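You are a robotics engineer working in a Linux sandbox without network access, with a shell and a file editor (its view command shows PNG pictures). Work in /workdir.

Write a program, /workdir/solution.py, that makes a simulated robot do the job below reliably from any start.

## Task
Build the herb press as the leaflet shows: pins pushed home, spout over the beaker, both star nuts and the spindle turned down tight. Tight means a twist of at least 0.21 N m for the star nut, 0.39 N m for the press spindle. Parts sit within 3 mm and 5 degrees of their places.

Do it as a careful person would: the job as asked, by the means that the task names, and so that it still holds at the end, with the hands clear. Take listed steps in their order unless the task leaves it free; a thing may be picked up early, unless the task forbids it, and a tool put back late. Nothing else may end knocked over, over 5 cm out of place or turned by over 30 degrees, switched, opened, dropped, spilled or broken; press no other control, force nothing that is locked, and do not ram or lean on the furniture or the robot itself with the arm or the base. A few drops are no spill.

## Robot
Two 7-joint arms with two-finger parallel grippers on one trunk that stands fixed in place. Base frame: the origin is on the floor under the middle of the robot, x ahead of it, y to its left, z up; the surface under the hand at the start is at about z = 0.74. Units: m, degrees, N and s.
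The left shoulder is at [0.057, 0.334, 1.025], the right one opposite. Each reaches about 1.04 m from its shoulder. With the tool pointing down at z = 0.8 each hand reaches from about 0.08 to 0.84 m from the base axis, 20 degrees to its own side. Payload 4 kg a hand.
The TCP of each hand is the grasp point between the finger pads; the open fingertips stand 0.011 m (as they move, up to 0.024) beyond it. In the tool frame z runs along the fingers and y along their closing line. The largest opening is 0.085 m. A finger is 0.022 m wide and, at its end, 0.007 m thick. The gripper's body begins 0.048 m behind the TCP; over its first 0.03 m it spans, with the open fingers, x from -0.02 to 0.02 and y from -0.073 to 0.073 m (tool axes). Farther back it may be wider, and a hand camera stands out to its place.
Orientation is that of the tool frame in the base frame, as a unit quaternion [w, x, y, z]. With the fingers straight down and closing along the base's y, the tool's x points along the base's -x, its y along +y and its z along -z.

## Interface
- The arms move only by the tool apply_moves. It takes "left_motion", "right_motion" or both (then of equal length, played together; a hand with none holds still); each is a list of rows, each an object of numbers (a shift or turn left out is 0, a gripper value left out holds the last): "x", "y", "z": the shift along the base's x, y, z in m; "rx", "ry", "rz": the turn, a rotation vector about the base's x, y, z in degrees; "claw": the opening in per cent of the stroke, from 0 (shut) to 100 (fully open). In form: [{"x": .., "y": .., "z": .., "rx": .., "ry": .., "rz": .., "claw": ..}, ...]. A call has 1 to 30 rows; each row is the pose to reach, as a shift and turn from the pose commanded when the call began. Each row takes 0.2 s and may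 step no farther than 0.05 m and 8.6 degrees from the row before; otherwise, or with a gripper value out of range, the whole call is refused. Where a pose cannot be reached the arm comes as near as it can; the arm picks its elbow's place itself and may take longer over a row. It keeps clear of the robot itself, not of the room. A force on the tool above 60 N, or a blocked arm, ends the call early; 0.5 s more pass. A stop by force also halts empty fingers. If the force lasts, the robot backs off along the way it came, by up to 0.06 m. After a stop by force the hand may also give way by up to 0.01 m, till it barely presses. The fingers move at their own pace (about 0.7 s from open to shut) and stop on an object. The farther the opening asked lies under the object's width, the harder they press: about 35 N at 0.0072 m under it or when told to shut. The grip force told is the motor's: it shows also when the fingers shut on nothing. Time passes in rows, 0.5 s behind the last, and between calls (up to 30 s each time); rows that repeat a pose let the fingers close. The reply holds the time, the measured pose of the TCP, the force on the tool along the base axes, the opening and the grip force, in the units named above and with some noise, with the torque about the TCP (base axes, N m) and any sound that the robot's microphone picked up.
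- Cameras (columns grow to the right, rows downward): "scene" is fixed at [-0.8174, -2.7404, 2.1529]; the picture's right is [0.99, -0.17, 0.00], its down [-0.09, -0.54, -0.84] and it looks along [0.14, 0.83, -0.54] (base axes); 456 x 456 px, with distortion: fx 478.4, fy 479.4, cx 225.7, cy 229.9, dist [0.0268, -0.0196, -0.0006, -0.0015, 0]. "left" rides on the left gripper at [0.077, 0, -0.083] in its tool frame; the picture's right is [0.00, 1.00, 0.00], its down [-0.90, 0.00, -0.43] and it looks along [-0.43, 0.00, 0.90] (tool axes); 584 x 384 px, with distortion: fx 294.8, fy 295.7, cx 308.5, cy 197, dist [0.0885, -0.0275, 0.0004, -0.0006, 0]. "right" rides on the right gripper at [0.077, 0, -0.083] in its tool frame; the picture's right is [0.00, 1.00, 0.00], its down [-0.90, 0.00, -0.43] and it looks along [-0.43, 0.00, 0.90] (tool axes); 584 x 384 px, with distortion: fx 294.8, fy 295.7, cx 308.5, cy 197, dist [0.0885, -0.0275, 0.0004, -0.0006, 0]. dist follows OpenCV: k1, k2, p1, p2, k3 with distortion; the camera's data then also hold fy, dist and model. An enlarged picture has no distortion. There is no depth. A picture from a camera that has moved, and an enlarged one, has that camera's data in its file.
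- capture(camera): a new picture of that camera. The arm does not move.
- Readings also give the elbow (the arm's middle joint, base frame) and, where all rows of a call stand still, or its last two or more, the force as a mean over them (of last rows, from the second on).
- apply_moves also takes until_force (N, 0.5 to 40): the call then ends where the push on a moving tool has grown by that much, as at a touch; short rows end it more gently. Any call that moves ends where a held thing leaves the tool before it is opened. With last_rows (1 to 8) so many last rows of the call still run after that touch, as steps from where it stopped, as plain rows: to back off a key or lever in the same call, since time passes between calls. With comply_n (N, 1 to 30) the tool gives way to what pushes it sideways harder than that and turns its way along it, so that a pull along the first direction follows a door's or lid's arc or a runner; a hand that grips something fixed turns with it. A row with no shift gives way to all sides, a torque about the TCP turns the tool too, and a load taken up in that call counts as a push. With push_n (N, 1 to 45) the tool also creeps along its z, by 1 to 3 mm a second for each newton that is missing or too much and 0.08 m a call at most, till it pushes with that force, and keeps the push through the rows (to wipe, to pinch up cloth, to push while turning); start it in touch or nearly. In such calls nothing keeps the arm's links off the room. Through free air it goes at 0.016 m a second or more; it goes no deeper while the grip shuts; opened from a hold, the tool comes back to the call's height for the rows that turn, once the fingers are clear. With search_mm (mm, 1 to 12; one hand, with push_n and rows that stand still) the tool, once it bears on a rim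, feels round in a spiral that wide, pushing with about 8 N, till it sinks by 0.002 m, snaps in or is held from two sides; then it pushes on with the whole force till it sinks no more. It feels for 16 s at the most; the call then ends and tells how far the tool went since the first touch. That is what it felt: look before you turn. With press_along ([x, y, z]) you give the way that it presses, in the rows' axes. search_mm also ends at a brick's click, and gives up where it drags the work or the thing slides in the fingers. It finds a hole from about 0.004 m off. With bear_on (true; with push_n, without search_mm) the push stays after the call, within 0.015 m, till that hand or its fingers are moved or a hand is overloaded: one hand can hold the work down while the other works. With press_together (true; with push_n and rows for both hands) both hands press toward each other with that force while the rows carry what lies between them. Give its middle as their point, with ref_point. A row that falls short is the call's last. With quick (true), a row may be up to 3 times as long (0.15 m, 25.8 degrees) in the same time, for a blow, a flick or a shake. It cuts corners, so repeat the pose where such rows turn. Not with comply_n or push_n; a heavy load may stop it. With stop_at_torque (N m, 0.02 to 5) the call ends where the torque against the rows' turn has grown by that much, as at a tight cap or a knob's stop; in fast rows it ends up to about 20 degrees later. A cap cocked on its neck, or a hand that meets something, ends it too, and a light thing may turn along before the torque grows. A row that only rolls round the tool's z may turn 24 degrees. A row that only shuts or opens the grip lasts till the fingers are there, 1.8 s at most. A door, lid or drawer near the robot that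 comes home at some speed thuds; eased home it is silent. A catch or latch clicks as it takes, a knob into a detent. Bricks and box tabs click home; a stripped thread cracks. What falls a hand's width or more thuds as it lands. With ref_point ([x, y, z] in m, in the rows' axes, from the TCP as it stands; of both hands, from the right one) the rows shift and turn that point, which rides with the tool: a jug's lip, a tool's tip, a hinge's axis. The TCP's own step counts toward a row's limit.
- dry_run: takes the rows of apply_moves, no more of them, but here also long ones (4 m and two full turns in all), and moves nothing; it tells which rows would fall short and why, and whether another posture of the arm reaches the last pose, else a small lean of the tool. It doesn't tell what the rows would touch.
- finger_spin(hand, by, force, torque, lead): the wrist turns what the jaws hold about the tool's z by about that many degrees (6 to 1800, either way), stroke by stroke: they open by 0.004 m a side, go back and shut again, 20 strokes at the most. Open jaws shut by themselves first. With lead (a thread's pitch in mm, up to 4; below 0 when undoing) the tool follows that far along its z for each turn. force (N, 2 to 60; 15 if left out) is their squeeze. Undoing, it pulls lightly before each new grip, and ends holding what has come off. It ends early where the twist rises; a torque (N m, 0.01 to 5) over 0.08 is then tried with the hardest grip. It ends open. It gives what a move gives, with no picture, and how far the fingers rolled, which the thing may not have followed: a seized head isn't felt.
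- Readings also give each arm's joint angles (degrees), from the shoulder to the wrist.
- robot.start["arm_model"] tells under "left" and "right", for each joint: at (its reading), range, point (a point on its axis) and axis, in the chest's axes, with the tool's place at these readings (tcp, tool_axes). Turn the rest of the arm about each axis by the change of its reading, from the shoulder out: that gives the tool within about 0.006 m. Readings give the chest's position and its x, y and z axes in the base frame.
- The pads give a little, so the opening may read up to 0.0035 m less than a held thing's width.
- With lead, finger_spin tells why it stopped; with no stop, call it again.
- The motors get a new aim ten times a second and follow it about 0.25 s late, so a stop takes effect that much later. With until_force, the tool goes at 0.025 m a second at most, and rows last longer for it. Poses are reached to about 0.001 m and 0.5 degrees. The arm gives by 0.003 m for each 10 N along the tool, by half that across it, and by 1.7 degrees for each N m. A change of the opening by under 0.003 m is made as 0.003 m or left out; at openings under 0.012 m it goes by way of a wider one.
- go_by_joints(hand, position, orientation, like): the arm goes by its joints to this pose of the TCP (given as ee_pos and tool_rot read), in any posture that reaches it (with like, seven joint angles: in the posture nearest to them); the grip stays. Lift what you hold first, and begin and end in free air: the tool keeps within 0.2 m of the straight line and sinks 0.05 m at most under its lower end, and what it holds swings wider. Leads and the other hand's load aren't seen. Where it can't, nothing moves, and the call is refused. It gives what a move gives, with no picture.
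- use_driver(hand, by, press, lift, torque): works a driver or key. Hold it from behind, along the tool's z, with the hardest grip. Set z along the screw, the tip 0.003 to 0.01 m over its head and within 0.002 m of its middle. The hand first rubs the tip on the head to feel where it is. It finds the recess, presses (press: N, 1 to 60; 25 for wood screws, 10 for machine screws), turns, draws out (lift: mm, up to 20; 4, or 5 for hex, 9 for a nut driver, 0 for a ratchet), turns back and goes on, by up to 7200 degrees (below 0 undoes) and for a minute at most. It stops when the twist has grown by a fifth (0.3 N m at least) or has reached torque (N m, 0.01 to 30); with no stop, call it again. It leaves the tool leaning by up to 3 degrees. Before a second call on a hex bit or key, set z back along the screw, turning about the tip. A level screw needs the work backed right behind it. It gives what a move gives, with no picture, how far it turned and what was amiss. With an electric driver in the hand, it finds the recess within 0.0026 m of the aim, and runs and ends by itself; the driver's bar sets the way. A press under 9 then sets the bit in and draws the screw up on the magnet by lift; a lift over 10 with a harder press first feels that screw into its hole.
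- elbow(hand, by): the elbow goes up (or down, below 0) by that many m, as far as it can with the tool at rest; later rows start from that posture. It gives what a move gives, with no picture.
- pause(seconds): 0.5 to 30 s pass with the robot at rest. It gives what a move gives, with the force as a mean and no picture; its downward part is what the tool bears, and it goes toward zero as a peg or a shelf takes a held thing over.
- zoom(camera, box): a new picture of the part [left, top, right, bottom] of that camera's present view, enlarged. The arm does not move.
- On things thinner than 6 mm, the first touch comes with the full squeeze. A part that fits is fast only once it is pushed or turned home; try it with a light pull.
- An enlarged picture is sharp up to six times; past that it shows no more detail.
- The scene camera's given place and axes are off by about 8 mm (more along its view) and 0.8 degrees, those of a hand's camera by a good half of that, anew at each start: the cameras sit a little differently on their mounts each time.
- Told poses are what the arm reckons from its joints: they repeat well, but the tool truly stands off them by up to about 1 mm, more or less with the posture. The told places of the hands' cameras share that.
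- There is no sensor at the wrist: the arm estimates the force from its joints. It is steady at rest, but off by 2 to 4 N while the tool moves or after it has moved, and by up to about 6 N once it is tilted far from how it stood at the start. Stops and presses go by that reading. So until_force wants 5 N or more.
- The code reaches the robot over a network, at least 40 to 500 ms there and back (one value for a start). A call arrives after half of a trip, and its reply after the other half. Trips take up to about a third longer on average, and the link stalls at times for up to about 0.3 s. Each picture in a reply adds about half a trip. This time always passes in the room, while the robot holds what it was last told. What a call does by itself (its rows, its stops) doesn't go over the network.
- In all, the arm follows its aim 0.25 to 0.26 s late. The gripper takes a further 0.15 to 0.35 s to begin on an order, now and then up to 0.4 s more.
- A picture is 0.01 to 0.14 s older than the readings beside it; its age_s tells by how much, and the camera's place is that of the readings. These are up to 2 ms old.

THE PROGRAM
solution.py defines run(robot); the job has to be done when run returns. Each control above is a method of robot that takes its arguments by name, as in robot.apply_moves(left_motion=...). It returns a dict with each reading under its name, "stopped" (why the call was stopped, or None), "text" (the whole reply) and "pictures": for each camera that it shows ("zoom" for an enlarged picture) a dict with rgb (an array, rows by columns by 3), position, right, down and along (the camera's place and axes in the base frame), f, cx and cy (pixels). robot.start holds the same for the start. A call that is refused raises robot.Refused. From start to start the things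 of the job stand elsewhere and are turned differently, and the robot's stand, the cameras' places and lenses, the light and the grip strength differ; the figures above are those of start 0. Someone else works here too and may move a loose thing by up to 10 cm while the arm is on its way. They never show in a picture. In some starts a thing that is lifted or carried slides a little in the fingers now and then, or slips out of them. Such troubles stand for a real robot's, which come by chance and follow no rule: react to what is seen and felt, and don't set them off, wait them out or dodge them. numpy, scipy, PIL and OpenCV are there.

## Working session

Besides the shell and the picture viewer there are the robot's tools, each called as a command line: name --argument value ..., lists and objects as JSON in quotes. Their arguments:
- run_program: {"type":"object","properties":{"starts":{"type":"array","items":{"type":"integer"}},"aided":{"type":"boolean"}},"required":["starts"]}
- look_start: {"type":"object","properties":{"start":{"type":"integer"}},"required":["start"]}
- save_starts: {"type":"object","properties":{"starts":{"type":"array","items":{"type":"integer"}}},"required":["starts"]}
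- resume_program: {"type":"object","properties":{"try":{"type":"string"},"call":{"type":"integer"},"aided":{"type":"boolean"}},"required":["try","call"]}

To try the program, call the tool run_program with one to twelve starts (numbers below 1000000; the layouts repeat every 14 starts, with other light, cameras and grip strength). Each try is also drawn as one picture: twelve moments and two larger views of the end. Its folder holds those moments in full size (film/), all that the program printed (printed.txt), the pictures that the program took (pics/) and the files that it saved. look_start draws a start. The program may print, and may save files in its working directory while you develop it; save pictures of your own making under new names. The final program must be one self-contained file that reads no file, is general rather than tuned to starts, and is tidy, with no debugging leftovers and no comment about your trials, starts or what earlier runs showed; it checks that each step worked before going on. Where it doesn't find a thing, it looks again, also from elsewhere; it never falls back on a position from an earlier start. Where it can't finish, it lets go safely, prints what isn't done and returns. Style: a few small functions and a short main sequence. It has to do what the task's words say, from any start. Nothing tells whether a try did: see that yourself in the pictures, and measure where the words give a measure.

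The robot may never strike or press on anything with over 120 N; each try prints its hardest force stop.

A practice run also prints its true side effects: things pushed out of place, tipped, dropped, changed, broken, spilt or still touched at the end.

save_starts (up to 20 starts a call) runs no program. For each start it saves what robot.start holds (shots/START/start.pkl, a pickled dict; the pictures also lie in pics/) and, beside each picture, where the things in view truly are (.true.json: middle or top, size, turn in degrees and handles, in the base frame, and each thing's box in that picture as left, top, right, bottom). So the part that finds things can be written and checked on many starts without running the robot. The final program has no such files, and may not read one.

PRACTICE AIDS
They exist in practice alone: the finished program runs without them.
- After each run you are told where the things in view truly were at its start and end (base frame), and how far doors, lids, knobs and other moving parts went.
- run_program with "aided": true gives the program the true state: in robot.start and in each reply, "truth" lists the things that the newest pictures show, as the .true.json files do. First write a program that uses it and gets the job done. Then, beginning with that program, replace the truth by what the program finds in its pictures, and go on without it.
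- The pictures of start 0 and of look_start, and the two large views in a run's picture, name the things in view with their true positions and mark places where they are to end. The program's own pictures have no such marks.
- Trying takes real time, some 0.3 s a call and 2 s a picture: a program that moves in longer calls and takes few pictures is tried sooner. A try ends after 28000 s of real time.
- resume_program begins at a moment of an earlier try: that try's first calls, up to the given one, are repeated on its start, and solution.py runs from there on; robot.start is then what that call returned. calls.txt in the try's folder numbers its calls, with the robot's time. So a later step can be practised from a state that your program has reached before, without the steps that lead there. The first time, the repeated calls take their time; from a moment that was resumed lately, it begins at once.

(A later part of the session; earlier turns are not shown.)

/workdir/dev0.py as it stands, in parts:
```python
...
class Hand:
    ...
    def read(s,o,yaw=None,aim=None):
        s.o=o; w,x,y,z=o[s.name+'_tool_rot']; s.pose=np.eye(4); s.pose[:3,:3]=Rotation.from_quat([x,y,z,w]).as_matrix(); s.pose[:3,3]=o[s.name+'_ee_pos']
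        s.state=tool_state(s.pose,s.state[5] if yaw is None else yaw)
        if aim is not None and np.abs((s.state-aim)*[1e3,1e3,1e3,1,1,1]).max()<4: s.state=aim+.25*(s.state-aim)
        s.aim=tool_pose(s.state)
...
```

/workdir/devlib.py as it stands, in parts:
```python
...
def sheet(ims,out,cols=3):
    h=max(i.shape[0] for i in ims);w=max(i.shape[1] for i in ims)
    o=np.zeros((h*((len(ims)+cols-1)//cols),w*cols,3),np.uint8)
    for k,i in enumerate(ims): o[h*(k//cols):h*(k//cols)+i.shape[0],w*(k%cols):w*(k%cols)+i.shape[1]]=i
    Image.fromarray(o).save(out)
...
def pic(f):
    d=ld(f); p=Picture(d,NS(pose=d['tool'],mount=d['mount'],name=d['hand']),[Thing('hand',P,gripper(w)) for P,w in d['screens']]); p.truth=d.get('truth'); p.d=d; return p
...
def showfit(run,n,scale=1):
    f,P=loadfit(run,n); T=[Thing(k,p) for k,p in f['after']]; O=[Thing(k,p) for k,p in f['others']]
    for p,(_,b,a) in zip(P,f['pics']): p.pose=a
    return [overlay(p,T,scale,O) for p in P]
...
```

run_program --starts '[98,99,100,101,102,103,104]'

```text
start 98: the program ran to its end; ended at 2351 s after 1174 calls; force stops 0; side effects: none; picture: runs/041_start98/film.png
truly, at the start (base frame, m): steel upright middle [0.653, 0.509, 0.838], turned -81.0 degrees; locking pin middle [0.478, -0.28, 0.757], turned -109.0 degrees; steel upright middle [0.662, 0.454, 0.838], turned -81.0 degrees; locking pin middle [0.46, -0.333, 0.757], turned -109.0 degrees; small beaker middle [0.415, -0.013, 0.765], turned 7.0 degrees; juice pan middle [0.591, -0.12, 0.756], turned -95.0 degrees; perforated basket middle [0.611, -0.251, 0.775], turned 106.0 degrees; pressure plate middle [0.438, -0.144, 0.756], turned -110.0 degrees; press crossbar middle [0.374, 0.134, 0.748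], turned -102.0 degrees; star nut middle [0.599, 0.266, 0.75], turned -150.0 degrees; star nut middle [0.773, 0.265, 0.75], turned 130.0 degrees; press spindle middle [0.502, 0.419, 0.751], turned -108.0 degrees; pin cradle middle [0.464, -0.305, 0.749], turned -109.0 degrees; herb press base middle [0.566, 0.1, 0.774], turned -90.0 degrees; drilled rest middle [0.667, 0.425, 0.76], turned -81.0 degrees
truly, at the end (base frame, m): steel upright middle [0.598, 0.02, 0.841], turned -92.0 degrees; locking pin middle [0.587, 0.18, 0.774], turned -91.0 degrees; steel upright middle [0.598, 0.18, 0.841], turned 88.0 degrees; locking pin middle [0.587, 0.02, 0.774], turned -91.0 degrees; small beaker middle [0.508, 0.1, 0.776], turned 138.0 degrees; juice pan middle [0.582, 0.1, 0.816], turned -91.0 degrees; perforated basket middle [0.599, 0.1, 0.846], turned 57.0 degrees; pressure plate middle [0.599, 0.101, 0.882], turned 171.0 degrees; press crossbar middle [0.599, 0.1, 0.912], turned -90.0 degrees; star nut middle [0.598, 0.18, 0.93], turned 46.0 degrees; star nut middle [0.598, 0.02, 0.93], turned 74.0 degrees; press spindle middle [0.599, 0.1, 0.943], turned 4.0 degrees; pin cradle middle [0.464, -0.303, 0.749], turned -109.0 degrees; drilled rest middle [0.667, 0.425, 0.76], turned -81.0 degrees; herb press base middle [0.566, 0.1, 0.774], turned -90.0 degrees
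The press is built; the nuts and the spindle are tight.

start 99: the program ran to its end; ended at 2199 s after 1220 calls; force stops 0; side effects: none; picture: runs/041_start99/film.png
truly, at the start (base frame, m): steel upright middle [0.688, 0.498, 0.838], turned -85.0 degrees; locking pin middle [0.42, -0.259, 0.757], turned -83.0 degrees; steel upright middle [0.693, 0.443, 0.838], turned -85.0 degrees; locking pin middle [0.427, -0.315, 0.757], turned -83.0 degrees; small beaker middle [0.43, -0.119, 0.765], turned 168.0 degrees; juice pan middle [0.617, -0.112, 0.756], turned 180.0 degrees; perforated basket middle [0.754, -0.269, 0.775], turned -20.0 degrees; pressure plate middle [0.63, -0.338, 0.756], turned -98.0 degrees; press crossbar middle [0.405, 0.361, 0.748], turned -89.0 degrees; star nut middle [0.629, 0.253, 0.75], turned -46.0 degrees; star nut middle [0.416, 0.147, 0.75], turned 163.0 degrees; press spindle middle [0.532, 0.49, 0.751], turned 56.0 degrees; pin cradle middle [0.418, -0.289, 0.749], turned -83.0 degrees; herb press base middle [0.565, 0.1, 0.774], turned -90.0 degrees
truly, at the end (base frame, m): steel upright middle [0.598, 0.02, 0.841], turned -92.0 degrees; locking pin middle [0.586, 0.02, 0.774], turned -91.0 degrees; steel upright middle [0.598, 0.18, 0.841], turned -92.0 degrees; locking pin middle [0.587, 0.18, 0.774], turned -91.0 degrees; small beaker middle [0.508, 0.101, 0.776], turned -151.0 degrees; juice pan middle [0.582, 0.101, 0.816], turned -90.0 degrees; perforated basket middle [0.599, 0.101, 0.846], turned 33.0 degrees; pressure plate middle [0.599, 0.101, 0.882], turned -23.0 degrees; press crossbar middle [0.599, 0.1, 0.912], turned -90.0 degrees; star nut middle [0.598, 0.02, 0.93], turned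 -39.0 degrees; star nut middle [0.598, 0.18, 0.93], turned -74.0 degrees; press spindle middle [0.599, 0.1, 0.943], turned 0.0 degrees; pin cradle middle [0.418, -0.288, 0.749], turned -83.0 degrees; drilled rest middle [0.696, 0.413, 0.76], turned -85.0 degrees; herb press base middle [0.566, 0.1, 0.774], turned -90.0 degrees
The press is built; the nuts and the spindle are tight.

start 100: the program ran to its end; ended at 2628 s after 1433 calls; force stops 0; side effects: none; picture: runs/041_start100/film.png
truly, at the start (base frame, m): steel upright middle [0.638, 0.492, 0.838], turned -94.0 degrees; locking pin middle [0.561, -0.283, 0.757], turned -56.0 degrees; steel upright middle [0.635, 0.437, 0.838], turned -94.0 degrees; locking pin middle [0.592, -0.329, 0.757], turned -56.0 degrees; small beaker middle [0.768, -0.009, 0.765], turned -125.0 degrees; juice pan middle [0.582, -0.113, 0.756], turned -6.0 degrees; perforated basket middle [0.752, -0.199, 0.775], turned 81.0 degrees; pressure plate middle [0.461, 0.138, 0.756], turned -156.0 degrees; press crossbar middle [0.489, 0.246, 0.748], turned 177.0 degrees; star nut middle [0.425, 0.317, 0.75], turned 38.0 degrees; star nut middle [0.535, 0.366, 0.75], turned 25.0 degrees; press spindle middle [0.721, 0.296, 0.751], turned -19.0 degrees; drilled rest middle [0.633, 0.407, 0.76], turned -94.0 degrees; pin cradle middle [0.573, -0.31, 0.749], turned -56.0 degrees; herb press base middle [0.615, 0.1, 0.774], turned -90.0 degrees
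truly, at the end (base frame, m): steel upright middle [0.648, 0.02, 0.841], turned -92.0 degrees; locking pin middle [0.636, 0.02, 0.774], turned -91.0 degrees; steel upright middle [0.648, 0.18, 0.841], turned -92.0 degrees; locking pin middle [0.637, 0.18, 0.774], turned -91.0 degrees; small beaker middle [0.559, 0.101, 0.776], turned 161.0 degrees; juice pan middle [0.632, 0.1, 0.816], turned -90.0 degrees; perforated basket middle [0.648, 0.1, 0.846], turned 121.0 degrees; pressure plate middle [0.648, 0.099, 0.882], turned -61.0 degrees; press crossbar middle [0.648, 0.101, 0.912], turned 90.0 degrees; star nut middle [0.648, 0.02, 0.93], turned 125.0 degrees; star nut middle [0.648, 0.18, 0.93], turned 21.0 degrees; press spindle middle [0.648, 0.101, 0.943], turned 16.0 degrees; drilled rest middle [0.633, 0.407, 0.76], turned -94.0 degrees; pin cradle middle [0.573, -0.309, 0.749], turned -56.0 degrees; herb press base middle [0.616, 0.1, 0.774], turned -90.0 degrees
The press is built; the nuts and the spindle are tight.

start 101: the program ran to its end; ended at 2711 s after 1407 calls; force stops 0; side effects: none; picture: runs/041_start101/film.png
truly, at the start (base frame, m): steel upright middle [0.781, 0.338, 0.838], turned -108.0 degrees; locking pin middle [0.595, -0.398, 0.757], turned -104.0 degrees; steel upright middle [0.763, 0.286, 0.838], turned -108.0 degrees; locking pin middle [0.582, -0.452, 0.757], turned -104.0 degrees; small beaker middle [0.521, -0.138, 0.765], turned 174.0 degrees; juice pan middle [0.769, -0.258, 0.756], turned 100.0 degrees; perforated basket middle [0.745, -0.457, 0.775], turned 59.0 degrees; pressure plate middle [0.597, -0.24, 0.756], turned 86.0 degrees; press crossbar middle [0.495, 0.121, 0.748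], turned -116.0 degrees; star nut middle [0.497, -0.047, 0.75], turned 135.0 degrees; star nut middle [0.541, 0.267, 0.75], turned -81.0 degrees; press spindle middle [0.804, 0.007, 0.751], turned 84.0 degrees; pin cradle middle [0.583, -0.425, 0.749], turned -103.0 degrees; herb press base middle [0.666, -0.05, 0.774], turned -90.0 degrees; drilled rest middle [0.754, 0.258, 0.76], turned -108.0 degrees
truly, at the end (base frame, m): steel upright middle [0.698, -0.129, 0.841], turned -91.0 degrees; steel upright middle [0.698, 0.03, 0.841], turned -92.0 degrees; locking pin middle [0.686, -0.13, 0.774], turned -90.0 degrees; small beaker middle [0.609, -0.05, 0.776], turned -147.0 degrees; juice pan middle [0.682, -0.05, 0.816], turned -90.0 degrees; perforated basket middle [0.699, -0.05, 0.846], turned 108.0 degrees; pressure plate middle [0.699, -0.05, 0.882], turned 16.0 degrees; press crossbar middle [0.698, -0.05, 0.912], turned -90.0 degrees; star nut middle [0.699, 0.03, 0.93], turned -173.0 degrees; star nut middle [0.698, -0.129, 0.93], turned -30.0 degrees; press spindle middle [0.698, -0.05, 0.943], turned 165.0 degrees; pin cradle middle [0.583, -0.424, 0.749], turned -103.0 degrees; drilled rest middle [0.754, 0.258, 0.76], turned -108.0 degrees; herb press base middle [0.666, -0.05, 0.774], turned -90.0 degrees
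The press is built; the nuts and the spindle are tight.

start 102: the program ran to its end; ended at 1822 s after 1026 calls; force stops 0; side effects: none; picture: runs/041_start102/film.png
truly, at the start (base frame, m): steel upright middle [0.603, 0.436, 0.838], turned -91.0 degrees; locking pin middle [0.455, -0.338, 0.757], turned -129.0 degrees; steel upright middle [0.602, 0.381, 0.838], turned -91.0 degrees; locking pin middle [0.42, -0.382, 0.757], turned -129.0 degrees; small beaker middle [0.316, -0.327, 0.765], turned -43.0 degrees; juice pan middle [0.582, -0.145, 0.756], turned -96.0 degrees; perforated basket middle [0.666, -0.309, 0.775], turned 104.0 degrees; pressure plate middle [0.556, -0.382, 0.756], turned 111.0 degrees; press crossbar middle [0.427, 0.38, 0.748], turned -82.0 degrees; star nut middle [0.377, 0.146, 0.75], turned -114.0 degrees; star nut middle [0.774, 0.303, 0.75], turned -104.0 degrees; press spindle middle [0.344, -0.014, 0.751], turned 69.0 degrees; pin cradle middle [0.433, -0.357, 0.749], turned -128.0 degrees; herb press base middle [0.515, 0.05, 0.774], turned -90.0 degrees; drilled rest middle [0.602, 0.351, 0.76], turned -91.0 degrees
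truly, at the end (base frame, m): steel upright middle [0.548, -0.029, 0.841], turned -90.0 degrees; locking pin middle [0.537, 0.131, 0.774], turned -92.0 degrees; steel upright middle [0.548, 0.13, 0.841], turned -93.0 degrees; locking pin middle [0.536, -0.03, 0.774], turned -90.0 degrees; small beaker middle [0.458, 0.051, 0.776], turned 135.0 degrees; juice pan middle [0.532, 0.051, 0.816], turned -90.0 degrees; perforated basket middle [0.548, 0.051, 0.846], turned -4.0 degrees; pressure plate middle [0.548, 0.052, 0.882], turned -104.0 degrees; press crossbar middle [0.549, 0.051, 0.912], turned -90.0 degrees; star nut middle [0.377, 0.146, 0.75], turned -114.0 degrees; star nut middle [0.548, 0.13, 0.93], turned -76.0 degrees; press spindle middle [0.344, -0.014, 0.751], turned 69.0 degrees; pin cradle middle [0.433, -0.356, 0.749], turned -128.0 degrees; drilled rest middle [0.602, 0.351, 0.76], turned -91.0 degrees; herb press base middle [0.516, 0.05, 0.774], turned -90.0 degrees
Not done: nut, spindle

start 103: the program ran to its end; ended at 2692 s after 1263 calls; force stops 0; side effects: none; picture: runs/041_start103/film.png
truly, at the start (base frame, m): locking pin middle [0.505, -0.301, 0.757], turned -78.0 degrees; steel upright middle [0.691, 0.266, 0.838], turned -111.0 degrees; locking pin middle [0.517, -0.355, 0.757], turned -78.0 degrees; small beaker middle [0.39, -0.15, 0.765], turned -27.0 degrees; juice pan middle [0.655, -0.291, 0.756], turned 168.0 degrees; perforated basket middle [0.749, -0.478, 0.775], turned 61.0 degrees; pressure plate middle [0.391, -0.301, 0.756], turned -1.0 degrees; press crossbar middle [0.509, 0.199, 0.748], turned -114.0 degrees; star nut middle [0.411, 0.257, 0.75], turned 91.0 degrees; star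 nut middle [0.414, -0.069, 0.75], turned 68.0 degrees; pin cradle middle [0.506, -0.33, 0.749], turned -77.0 degrees; herb press base middle [0.566, -0.05, 0.774], turned -90.0 degrees; drilled rest middle [0.68, 0.238, 0.76], turned -111.0 degrees
truly, at the end (base frame, m): steel upright middle [0.598, -0.13, 0.841], turned -92.0 degrees; locking pin middle [0.586, -0.129, 0.774], turned -91.0 degrees; steel upright middle [0.598, 0.03, 0.841], turned -92.0 degrees; small beaker middle [0.508, -0.05, 0.776], turned -137.0 degrees; juice pan middle [0.581, -0.05, 0.816], turned -90.0 degrees; perforated basket middle [0.598, -0.05, 0.846], turned 156.0 degrees; pressure plate middle [0.598, -0.049, 0.882], turned 34.0 degrees; press crossbar middle [0.598, -0.05, 0.912], turned -90.0 degrees; star nut middle [0.598, 0.03, 0.93], turned -170.0 degrees; star nut middle [0.598, -0.13, 0.93], turned 81.0 degrees; press spindle middle [0.598, -0.05, 0.943], turned -19.0 degrees; pin cradle middle [0.506, -0.33, 0.749], turned -77.0 degrees; drilled rest middle [0.68, 0.238, 0.76], turned -111.0 degrees; herb press base middle [0.566, -0.05, 0.774], turned -90.0 degrees
The press is built; the nuts and the spindle are tight.

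start 104: the program ran to its end; ended at 2410 s after 1157 calls; force stops 0; side effects: none; picture: runs/041_start104/film.png
truly, at the start (base frame, m): steel upright middle [0.649, 0.308, 0.838], turned -83.0 degrees; locking pin middle [0.473, -0.368, 0.757], turned -83.0 degrees; steel upright middle [0.656, 0.254, 0.838], turned -83.0 degrees; locking pin middle [0.48, -0.424, 0.757], turned -83.0 degrees; small beaker middle [0.478, -0.209, 0.765], turned 112.0 degrees; juice pan middle [0.681, -0.294, 0.756], turned 124.0 degrees; perforated basket middle [0.702, -0.563, 0.775], turned -115.0 degrees; pressure plate middle [0.44, -0.112, 0.756], turned -146.0 degrees; press crossbar middle [0.442, 0.083, 0.748], turned 106.0 degrees; star nut middle [0.564, 0.255, 0.75], turned 95.0 degrees; press spindle middle [0.456, 0.288, 0.751], turned 47.0 degrees; drilled rest middle [0.66, 0.224, 0.76], turned -83.0 degrees; herb press base middle [0.616, -0.05, 0.774], turned -90.0 degrees; pin cradle middle [0.471, -0.397, 0.749], turned -83.0 degrees; leaflet middle [0.844, 0.041, 0.873], turned -85.0 degrees
truly, at the end (base frame, m): steel upright middle [0.649, -0.13, 0.841], turned -92.0 degrees; steel upright middle [0.649, 0.03, 0.841], turned -92.0 degrees; locking pin middle [0.637, -0.129, 0.774], turned -91.0 degrees; small beaker middle [0.559, -0.05, 0.776], turned -13.0 degrees; juice pan middle [0.631, -0.049, 0.816], turned -90.0 degrees; perforated basket middle [0.648, -0.05, 0.846], turned -54.0 degrees; pressure plate middle [0.648, -0.049, 0.882], turned -16.0 degrees; press crossbar middle [0.65, -0.05, 0.912], turned 90.0 degrees; star nut middle [0.649, 0.03, 0.93], turned 17.0 degrees; star nut middle [0.649, -0.129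, 0.93], turned -1.0 degrees; press spindle middle [0.65, -0.05, 0.943], turned 15.0 degrees; drilled rest middle [0.66, 0.224, 0.76], turned -83.0 degrees; pin cradle middle [0.471, -0.397, 0.749], turned -83.0 degrees; herb press base middle [0.616, -0.05, 0.774], turned -90.0 degrees; leaflet middle [0.844, 0.041, 0.873], turned -85.0 degrees
The press is built; the nuts and the spindle are tight.
```

```bash
cd /workdir; for d in runs/041_*; do echo "== $d"; grep -E "SLIP|SLID|Trouble|RELOC|TIGHT|wring True|SOUND|REFUSED|JOINTS|stop |END|search" $d/log.txt | grep -v "stop {'stop_at" | cut -c1-170 | head -24; done
```

```text
== runs/041_start100
[c273 t450 p57] stop {'push_n': 8, 'search_mm': 3} stopped in row 8 (right hand): it sank and bears again, or is held from two sides; the commanded pose is now the measur
Trouble: the beaker is not where it was.
Trouble: the beaker is not where it was.
Trouble: the beaker is not where it was.
Trouble: the beaker is not where it was.
[c582 t992 p111] SLID pan [-0.4 -0.8  1.3 -1.2  0.3 -0.7] t since lift 5
[c589 t1003 p113] SLID pan [ 0.5 -0.  -1.9 -1.8  0.2 -0.9] t since lift 16
[c961 t1656 p169]  wring True nut 0.39 0.37 -0.23 -0.04 0.06 0.33 0.17 0.71 w 28.8
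[c961 t1656 p169] TIGHT nut left lean 0 over floor 0.5
[c1230 t2190 p186]  wring True nut 0.42 0.29 0.60 0.40 0.16 0.39 0.60 0.54 w 29.6
[c1230 t2190 p186] TIGHT nut left lean 12 over floor 0.6
[c1416 t2605 p203] stop {} stopped in row 3 (left hand): the held thing left the tool; the commanded pose is now the measured one
[c1417 t2607 p203]  wring True spindle 0.67 -0.06 0.22 0.35 0.56 0.55 0.79 0.71 w 51.6
[c1417 t2607 p203] TIGHT spindle left lean 6 over floor 0.0
[c1418 t2608 p203] stop {} stopped in row 3 (left hand): the held thing left the tool; the commanded pose is now the measured one
[c1433 t2627 p205] END elbows [-0.042, 0.603] cpu 164
== runs/041_start101
[c145 t264 p23] RELOCATED spindle [759.89  12.47] -> [ 509.04 -394.81] cost 7.0
[c401 t681 p86] RELOCATED pan [ 751.98 -260.81] -> [ 701.61 -303.83] cost 3.3
[c419 t709 p91] SLID pan [-0.6  0.4  0.9  1.6  0.9  0.6] t since lift 6
[c913 t1660 p147]  wring True nut 0.36 0.48 -0.17 -0.10 0.04 0.37 0.48 0.55 w 28.9
[c913 t1660 p147] TIGHT nut left lean 25 over floor 0.5
[c940 t1697 p154] SLID nut [ 1.7  0.2 -1.9  0.  -1.  -0.1] t since lift 6
[c958 t1744 p158] search ["left joints allow a turn about the tool's z of: [200.0, -180.0]", 'the left tool went since the first touch: [0.0024, 0.001, -0.0003]']
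[c1208 t2257 p162]  wring True nut 0.44 0.46 0.44 0.42 0.48 0.37 0.53 0.51 w 28.9
[c1208 t2257 p162] TIGHT nut right lean 12 over floor 0.9
[c1388 t2682 p177]  wring True spindle 0.44 -0.01 -0.07 0.23 0.43 0.65 0.34 1.39 w 52.8
[c1388 t2682 p177] TIGHT spindle right lean 18 over floor 0.0
[c1389 t2683 p177] stop {} stopped in row 3 (right hand): the held thing left the tool; the commanded pose is now the measured one
[c1407 t2710 p179] END elbows [0.1359, 0.5631] cpu 237
== runs/041_start102
[c313 t492 p66] SLID beaker [-0.2  0.3  4.   0.3 -0.5 -0.1] t since lift 19
[c411 t645 p94] SLID basket [ 0.5  0.1 -1.3 -0.1 -0.   0. ] t since lift 18
[c550 t852 p127] SLID nut [-2.6 -0.1 12.5 -0.3 -0.9 -0.1] t since lift 5
[c561 t863 p131] SLID nut [ 1.8 -0.1  0.  -0.2 -3.2  0. ] t since lift 16
[c736 t1220 p137]  wring True nut 0.36 0.40 0.46 0.38 0.30 0.40 0.57 0.57 w 28.8
[c736 t1220 p137] TIGHT nut left lean 0 over floor 0.3
Trouble: no hand can take the nut as it lies.
Trouble: no hand can take the nut as it lies.
Trouble: the nut is not where it was.
Trouble: the nut is not where it was.
Trouble: no hand can take the nut as it lies.
Trouble: no hand can take the nut as it lies.
Trouble: no hand can take the nut as it lies.
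[c1026 t1822 p189] END elbows [0.158, 0.6188] cpu 586
== runs/041_start103
Trouble: the nut is not where it was.
Trouble: the nut is not where it was.
[c845 t1728 p154]  wring True nut 0.20 0.13 0.19 0.17 0.27 0.26 0.48 0.49 w 28.8
[c845 t1728 p154] TIGHT nut left lean 6 over floor 1.1
[c1050 t2177 p171]  wring True nut 0.16 0.16 0.14 0.16 0.05 0.24 0.62 0.46 w 28.5
[c1050 t2177 p171] TIGHT nut right lean 0 over floor 1.1
[c1244 t2658 p186]  wring True spindle 0.56 0.64 0.57 0.65 0.63 0.63 0.69 0.67 w 51.2
[c1244 t2658 p186] TIGHT spindle right lean 6 over floor 0.0
[c1263 t2692 p188] END elbows [0.114, 0.595] cpu 207
== runs/041_start104
[c732 t1445 p135]  wring True nut 0.19 0.35 0.21 0.21 0.32 0.33 0.55 0.61 w 28.8
[c732 t1445 p135] TIGHT nut left lean 12 over floor 1.0
[c947 t1906 p152]  wring True nut 0.06 0.22 0.32 0.29 0.39 0.42 0.50 0.52 w 28.8
[c947 t1906 p152] TIGHT nut right lean 6 over floor 0.9
[c1142 t2386 p167]  wring True spindle 0.00 -0.17 0.00 0.13 0.51 0.20 0.40 1.73 w 48.0
[c1142 t2386 p167] TIGHT spindle right lean 12 over floor 0.0
[c1157 t2409 p169] END elbows [0.142, 0.5792] cpu 109
== runs/041_start98
[c320 t573 p66] SLID beaker [ 2.  -0.1 -0.1 -0.1 -0.2 -0. ] t since lift 21
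[c729 t1364 p135]  wring True nut 0.08 0.08 0.08 0.08 0.11 0.27 0.51 0.55 w 28.3
[c729 t1364 p135] TIGHT nut left lean 0 over floor 0.4
[c932 t1788 p152]  wring True nut -0.06 0.06 -0.45 0.15 0.12 0.41 0.49 0.46 w 28.7
[c932 t1788 p152] TIGHT nut left lean 6 over floor 0.9
[c974 t1882 p162] RELOCATED spindle [544.45 407.69] -> [486.12 300.33] cost 2.5
[c1159 t2328 p181]  wring True spindle 0.08 0.38 0.53 0.62 0.65 0.65 0.68 0.69 w 47.6
[c1159 t2328 p181] TIGHT spindle left lean 6 over floor 0.0
[c1160 t2330 p181] stop {} stopped in row 3 (left hand): the held thing left the tool; the commanded pose is now the measured one
[c1174 t2350 p183] END elbows [0.137, 0.5929] cpu 213
== runs/041_start99
[c355 t554 p79] SLID pan [-0.7  0.6  1.5  1.4  0.8  0.7] t since lift 5
Trouble: the basket is not where it was.
[c821 t1360 p148]  wring True nut 0.37 0.24 0.16 0.22 0.29 0.37 0.60 0.58 w 28.8
[c821 t1360 p148] TIGHT nut left lean 0 over floor 0.7
[c1018 t1764 p163]  wring True nut -0.05 -0.12 -0.01 -0.28 0.19 0.17 0.47 0.50 w 28.4
[c1018 t1764 p163] TIGHT nut left lean 6 over floor 0.7
[c1207 t2182 p178]  wring True spindle 0.33 0.60 0.08 0.20 0.31 0.40 0.58 1.51 w 48.4
[c1207 t2182 p178] TIGHT spindle left lean 6 over floor 0.0
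[c1220 t2199 p180] END elbows [0.1319, 0.5759] cpu 146
```

```bash
cd /workdir && cat /tmp/fall_all.txt | cut -c1-170; pgrep -af fall.py
```

```text
039_start1:26 6s  upright [693 442 838] t0 s0.86 err 1/0 
039_start1:50 62s  upright [539 250 746] t90 s0.88 err 1/0 nut [632 243 750] t0 s0.88 
039_start1:74 19s  pin [472   2 749] t86 s0.82 err 7/16 BAD [(420, -259, 757, 90), (473, 0, 755, 102)] 
039_start1:98 18s  pin [ 492 -207  749] t86 s0.85 err 1/4 
039_start1:122 20s  beaker [ 428 -104  767] t0 s0.79 err 2/0 
039_start1:144 296s  pan [ 632 -106  757] t0 s0.78 err 1/0 
039_start1:170 49s  basket [ 677 -180  775] t0 s0.82 err 1/0 
039_start1:194 10s  plate [ 630 -338  756] t0 s0.89 err 1/0 
039_start1:218 53s  crossbar [463 240 754] t23 s0.94 err 0/1 
039_start1:242 33s  nut [416 166 750] t179 s0.88 err 1/0 
039_start1:268 32s  nut [377 270 754] t65 s0.88 err 0/0 
039_start4:28 6s  upright [601 382 838] t0 s0.85 err 2/0 
039_start4:43 29s  upright [547 213 830] t0 s0.86 err 1/0 
039_start4:79 37s  upright [455 188 753] t84 s0.89 err 2/0 
039_start4:125 16s  pin [ 433 -122  749] t86 s0.84 err 2/4 
039_start4:147 6s  pin [ 418 -380  757] t90 s0.91 err 1/0 
039_start4:171 66s  beaker [ 317 -334  767] t0 s0.79 err 2/0 
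039_start4:199 181s  pan [469  50 820] t5 s0.82 err 1/0 
039_start6:28 41s  upright [652 134 869] t0 s0.81 err 2/0 
039_start9:26 6s  upright [605 318 838] t0 s0.83 err 1/0 
039_start9:48 6s  upright [607 373 838] t0 s0.85 err 0/0 
039_start9:74 20s  pin [439  33 761] t88 s0.86 err 1/2 
039_start9:100 18s  pin [ 439 -207  749] t86 s0.84 err 1/4 
039_start9:124 22s  beaker [ 718 -110  761] t90 s0.76 err 1/0 
040_start7:28 65s  upright [545 244 754] t86 s0.82 err 1/1 nut [588 192 750] t0 s0.86 
040_start12:26 6s  upright [623 406 838] t0 s0.83 err 1/0 
040_start12:54 38s  upright [575 179 830] t0 s0.80 err 0/0 
040_start12:76 20s  pin [ 487 -210  758] t91 s0.89 err 2/2 
040_start12:102 19s  pin [ 488 -211  756] t86 s0.87 err 2/4 
040_start12:124 6s  beaker [ 422 -396  767] t0 s0.76 err 2/0 
040_start12:146 33s  pan [ 707 -193  757] t0 s0.77 err 3/0 
040_start12:180 4s  basket [ 512 -469  775] t0 s0.88 err 2/0 
040_start12:204 4s  plate [ 571 -281  756] t0 s0.86 err 2/0 
040_start12:215 4s  plate [ 573 -279  756] t0 s0.87 err 2/0 
Traceback (most recent call last):
  File "/workdir/fall.py", line 36, in <module>
    if not n or str(c[1]) in n: check(*c)
                                ~~~~~^^^^
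  File "/workdir/fall.py", line 28, in check
    e=min(true,key=lambda e:np.linalg.norm(t.centre*1000-e[:3])); d=np.linalg.norm(t.centre*1000-e[:3]); a=abs(tilt_of(t.pose)-e[3])
ValueError: min() iterable argument is empty
```

```bash
cd /workdir && sed -n '/SEATED crossbar/,$p' runs/041_start102/log.txt | grep -v "^Trouble\|FAILED in mount\|stop_at" | cut -c1-220 | tail -32; grep -m1 found runs/041_start102/log.txt; echo; grep -B6 -A3 "FAILED in confirm" runs/041_start100/log.txt | grep -v "^Trouble\|FAILED in mount" | sed -E 's/(base|leaflet|rest|cradle|pan|basket|plate|crossbar|nut|spindle)\([^)]*\)//g' | cut -c1-200
```

```text
[c538 t838 p123]  confirm 0.59 [ 0.3  0.3 -0.   0.   0.   2.4] w40.8
[c541 t842 p124]  confirm 0.63 [-0.1  0.5 -0.   0.   0.   0.3] w40.8
[c545 t847 p125]  confirm 0.50 [ 0.5 -0.3 -0.   0.   0.  -0.6] w28.4
[c550 t852 p127] SLID nut [-2.6 -0.1 12.5 -0.3 -0.9 -0.1] t since lift 5
[c561 t863 p131] SLID nut [ 1.8 -0.1  0.  -0.2 -3.2  0. ] t since lift 16
[c566 t870 p133]  observe 0.89 base 0.95 [-0.6  0.5  1.2  0.5  0.4  0.2] base [548.5   49.78] 0.01
[c568 t875 p133]  insert True [ 0.7 -0.5  0.8  0.3  0.1  0.1] F [ 0.6 -1.4  1.4]
[c575 t882 p135]  observe 0.83 base 0.97 [ 0.9 -0.2 -0.   0.1 -1.4 -0. ] base [548.66  50.26] 0.03
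[c575 t882 p135] SEATED nut [  0.2   0.1   0.8  -0.8  -1.4 -90. ] cpu 4
[c583 t891 p137]  observe 0.83 base 0.88 [-0.7  0.4 -0.  -0.5  0.   0. ] base [548.6   50.71] 0.22
[c736 t1220 p137]  wring True nut 0.36 0.40 0.46 0.38 0.30 0.40 0.57 0.57 w 28.8
[c736 t1220 p137] TIGHT nut left lean 0 over floor 0.3
[c744 t1228 p139]  observe 0.80 base 0.83 [0.2 0.7 0.1 0.8 0.7 1.2] base [548.17  50.38] 0.13
[c744 t1228 p139] FAILED in plan : no hand can take the nut as it lies 
[c788 t1319 p147] found 4s base(547,50) leaflet(851,20) rest(601,352) cradle(432,-356) spindle(301,1) nut(479,-345)
[c788 t1319 p147] FAILED in plan : no hand can take the nut as it lies 
[c826 t1400 p155] found 33s base(547,50) leaflet(851,20) rest(601,352) cradle(431,-355) spindle(301,1) nut(476,-343)
[c839 t1449 p156] FAILED in confirm : the nut is not where it was {'nut': 0.24}
[c839 t1449 p156] FAILED in relocate : the nut is not where it was 
[c839 t1449 p156] FAILED in plan : the nut is not where it was 
[c884 t1512 p164] found 34s base(547,50) leaflet(851,20) rest(601,352) cradle(432,-356) spindle(301,1) nut(476,-343)
[c896 t1560 p165] FAILED in confirm : the nut is not where it was {'nut': 0.23}
[c896 t1560 p165] FAILED in relocate : the nut is not where it was 
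[c896 t1560 p165] FAILED in plan : the nut is not where it was 
[c937 t1617 p173] found 39s base(548,50) leaflet(851,20) rest(602,351) cradle(432,-355) spindle(302,2) nut(479,-344)
[c937 t1617 p173] FAILED in plan : no hand can take the nut as it lies 
[c976 t1696 p181] found 4s base(547,50) leaflet(851,20) rest(601,352) cradle(432,-355) spindle(301,2) nut(478,-344)
[c976 t1696 p181] FAILED in plan : no hand can take the nut as it lies 
[c1015 t1776 p189] found 4s base(547,50) leaflet(851,20) rest(601,352) cradle(431,-356) spindle(301,2) nut(478,-345)
[c1015 t1776 p189] FAILED in plan : no hand can take the nut as it lies 
Not done: nut, spindle
[c1026 t1822 p189] END elbows [0.158, 0.6188] cpu 586
[c108 t160 p15] found 75s base(547,49) leaflet(851,20) rest(601,351) cradle(431,-356) pan(597,-147) basket(665,-310) crossbar(426,380) upright(601,382) upright(602,437) spindle(301,1) plate(555,-382) pin(448,-334) pin(413,-378) beaker(315,-326) nut(773,303) nut(478,-346)

[c270 t439 p57]  observe 0.87 base 0.83 [-0.7 -0.1  0.1  0.3 -0.1 -0. ] base [647.19 101.23] 0.09
[c273 t450 p57] stop {'push_n': 8, 'search_mm': 3} stopped in row 8 (right hand): it sank and bears again, or is held from two sides; the commanded pose is now the measured one
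[c277 t459 p57]  insert True [-0.2  0.1  0.6 -0.4  2.4  1.1] F [-17.1  -6.4   3.4]
[c284 t467 p59]  observe 0.87 base 0.82 [ 0.1 -0.3 -0.2 -0.4 -0.7  0. ] base [647.23 100.91] -0.08
[c284 t467 p59] SEATED pin [ -0.5   0.1   0.3  -0.2   1.9 -29. ] cpu 2
[c284 t467 p59] PLAN beaker right w 42.8 [768.03  -9.11] [  12.  -22. -151.] [  -6.  -24. -195.] cost 8.3 cpu 2.2
[c290 t480 p60] FAILED in confirm : the beaker is not where it was {'beaker': 0.38}
[c337 t549 p68] found 7s            beaker(767,-8)
[c337 t549 p68] PLAN beaker left w 42.8 [767.67  -8.84] [-13. -21. 149.] [-25.  -0.  90.] cost 8.6 cpu 1.7
[c350 t584 p69] FAILED in confirm : the beaker is not where it was {'beaker': 0.37}
[c397 t657 p77] found 5s            beaker(768,-9)
[c397 t657 p77] PLAN beaker right w 42.8 [768.12  -9.2 ] [  21.  -13. -121.] [  -6.  -24. -195.] cost 8.7 cpu 2.0
[c411 t697 p78] FAILED in confirm : the beaker is not where it was {'beaker': 0.36}
[c455 t763 p86] found 8s            beaker(767,-9)
[c455 t763 p86] PLAN beaker left w 42.8 [767.81  -9.14] [-22. -12. 119.] [-25.  -0.  90.] cost 9.0 cpu 1.6
[c470 t804 p87] FAILED in confirm : the beaker is not where it was {'beaker': 0.37}
[c511 t867 p95] found 7s            beaker(768,-9)
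```

```bash
cd /workdir && for s in 103 99; do grep -m1 found runs/041_start$s/log.txt;  grep -B3 -A5 "FAILED in confirm" runs/041_start$s/log.txt | grep -v "^Trouble\|FAILED in mount" | sed -E 's/(base|leaflet|rest|cradle|pan|plate|crossbar|spindle)\([^)]*\)//g' | cut -c1-200; done
```

```text
[c105 t189 p15] found 39s base(597,-50) leaflet(900,-72) rest(678,237) cradle(505,-330) pan(650,-307) basket(748,-478) crossbar(508,199) upright(689,265) upright(709,316) spindle(652,317) plate(390,-300) pin(498,-302) pin(510,-356) beaker(389,-150) nut(413,-69) nut(410,256)
[c513 t967 p118] SEATED crossbar [ 0.7 -0.8  1.2 -0.1  0.2 -0.1] cpu 2
[c513 t967 p118] PLAN nut left w 28.8 [413.94 -69.11] [  2. -12. 189.] [ -6. -10. 150.] cost 6.4 cpu 2.3
[c522 t989 p119]  confirm 0.60 [ 0.4 -0.2 -0.   0.   0.  -1.1] w40.8
[c525 t994 p120] FAILED in confirm : the nut is not where it was {'nut': 0.05}
[c567 t1071 p128] found 33s      nut(409,257) nut(437,25)
[c567 t1071 p128] PLAN nut left w 28.8 [437.75  25.43] [  2. -12. 190.] [ -6. -10. 150.] cost 6.4 cpu 2.3
[c580 t1127 p129]  confirm 0.58 [-0.9  0.   0.   0.   0.   0.4] w40.8
[c583 t1132 p130]  confirm 0.60 [-0.2  0.1  0.   0.   0.   0.2] w40.8
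[c587 t1139 p131] FAILED in confirm : the nut is not where it was {'nut': 0.41}
[c632 t1222 p139] found 33s      nut(410,257) nut(438,25)
[c632 t1222 p139] PLAN nut left w 28.8 [410.19 257.48] [-6. 10. 32.] [ -6. -10. 150.] cost 6.5 cpu 2.4
[c648 t1286 p140]  confirm 0.66 [-0.6  1.1  0.   0.   0.  -1.4] w40.3
[c107 t160 p15] found 31s base(597,99) leaflet(864,58) rest(695,415) cradle(418,-289) pan(616,-128) basket(755,-269) crossbar(404,362) upright(692,444) upright(686,498) spindle(494,518) plate(630,-338) pin(414,-260) pin(421,-316) beaker(429,-119) nut(629,254) nut(415,147)
[c383 t596 p87]  observe 0.76 base 0.86 [ 0.3 -0.3  0.6 -0.   0.3 -0. ] base [598.16  99.8 ] 0.22
[c383 t596 p87] SEATED pan [ 0.6  0.3 -0.2  0.   0.2 -0.1] cpu 9
[c383 t596 p87] PLAN basket right w 75.6 [ 755.41 -269.59] [   1.  -12. -175.] [   8.   -9. -135.] cost 5.5 cpu 1.7
[c389 t611 p88] FAILED in confirm : the basket is not where it was {'basket': 0.03}
[c432 t671 p96] found 23s        nut(629,255) nut(415,147) basket(767,-364)
[c432 t671 p96] PLAN basket right w 75.6 [ 767.32 -364.37] [  -1.  -12. -184.] [   8.   -8. -135.] cost 5.6 cpu 1.6
[c443 t718 p97]  confirm 0.68 [-0.2  0.6  0.   0.   0.   0. ] w85.3
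```

```bash
cd /workdir && python3 - <<'E'
exec(open('/workdir/devlib.py').read())
ims=showfit('041_start100',60)+showfit('041_start100',69)+showfit('041_start103',130)+showfit('041_start103',131)+showfit('041_start102',123)+showfit('041_start102',125)
sheet(ims,'/workdir/v/a.png',3)
sheet([p.rgb for p in [pic(f'/workdir/runs/041_start102/p{n:03d}.pkl') for n in range(8)]],'/workdir/v/b.png',3)
E
```

```text
(no output)
```

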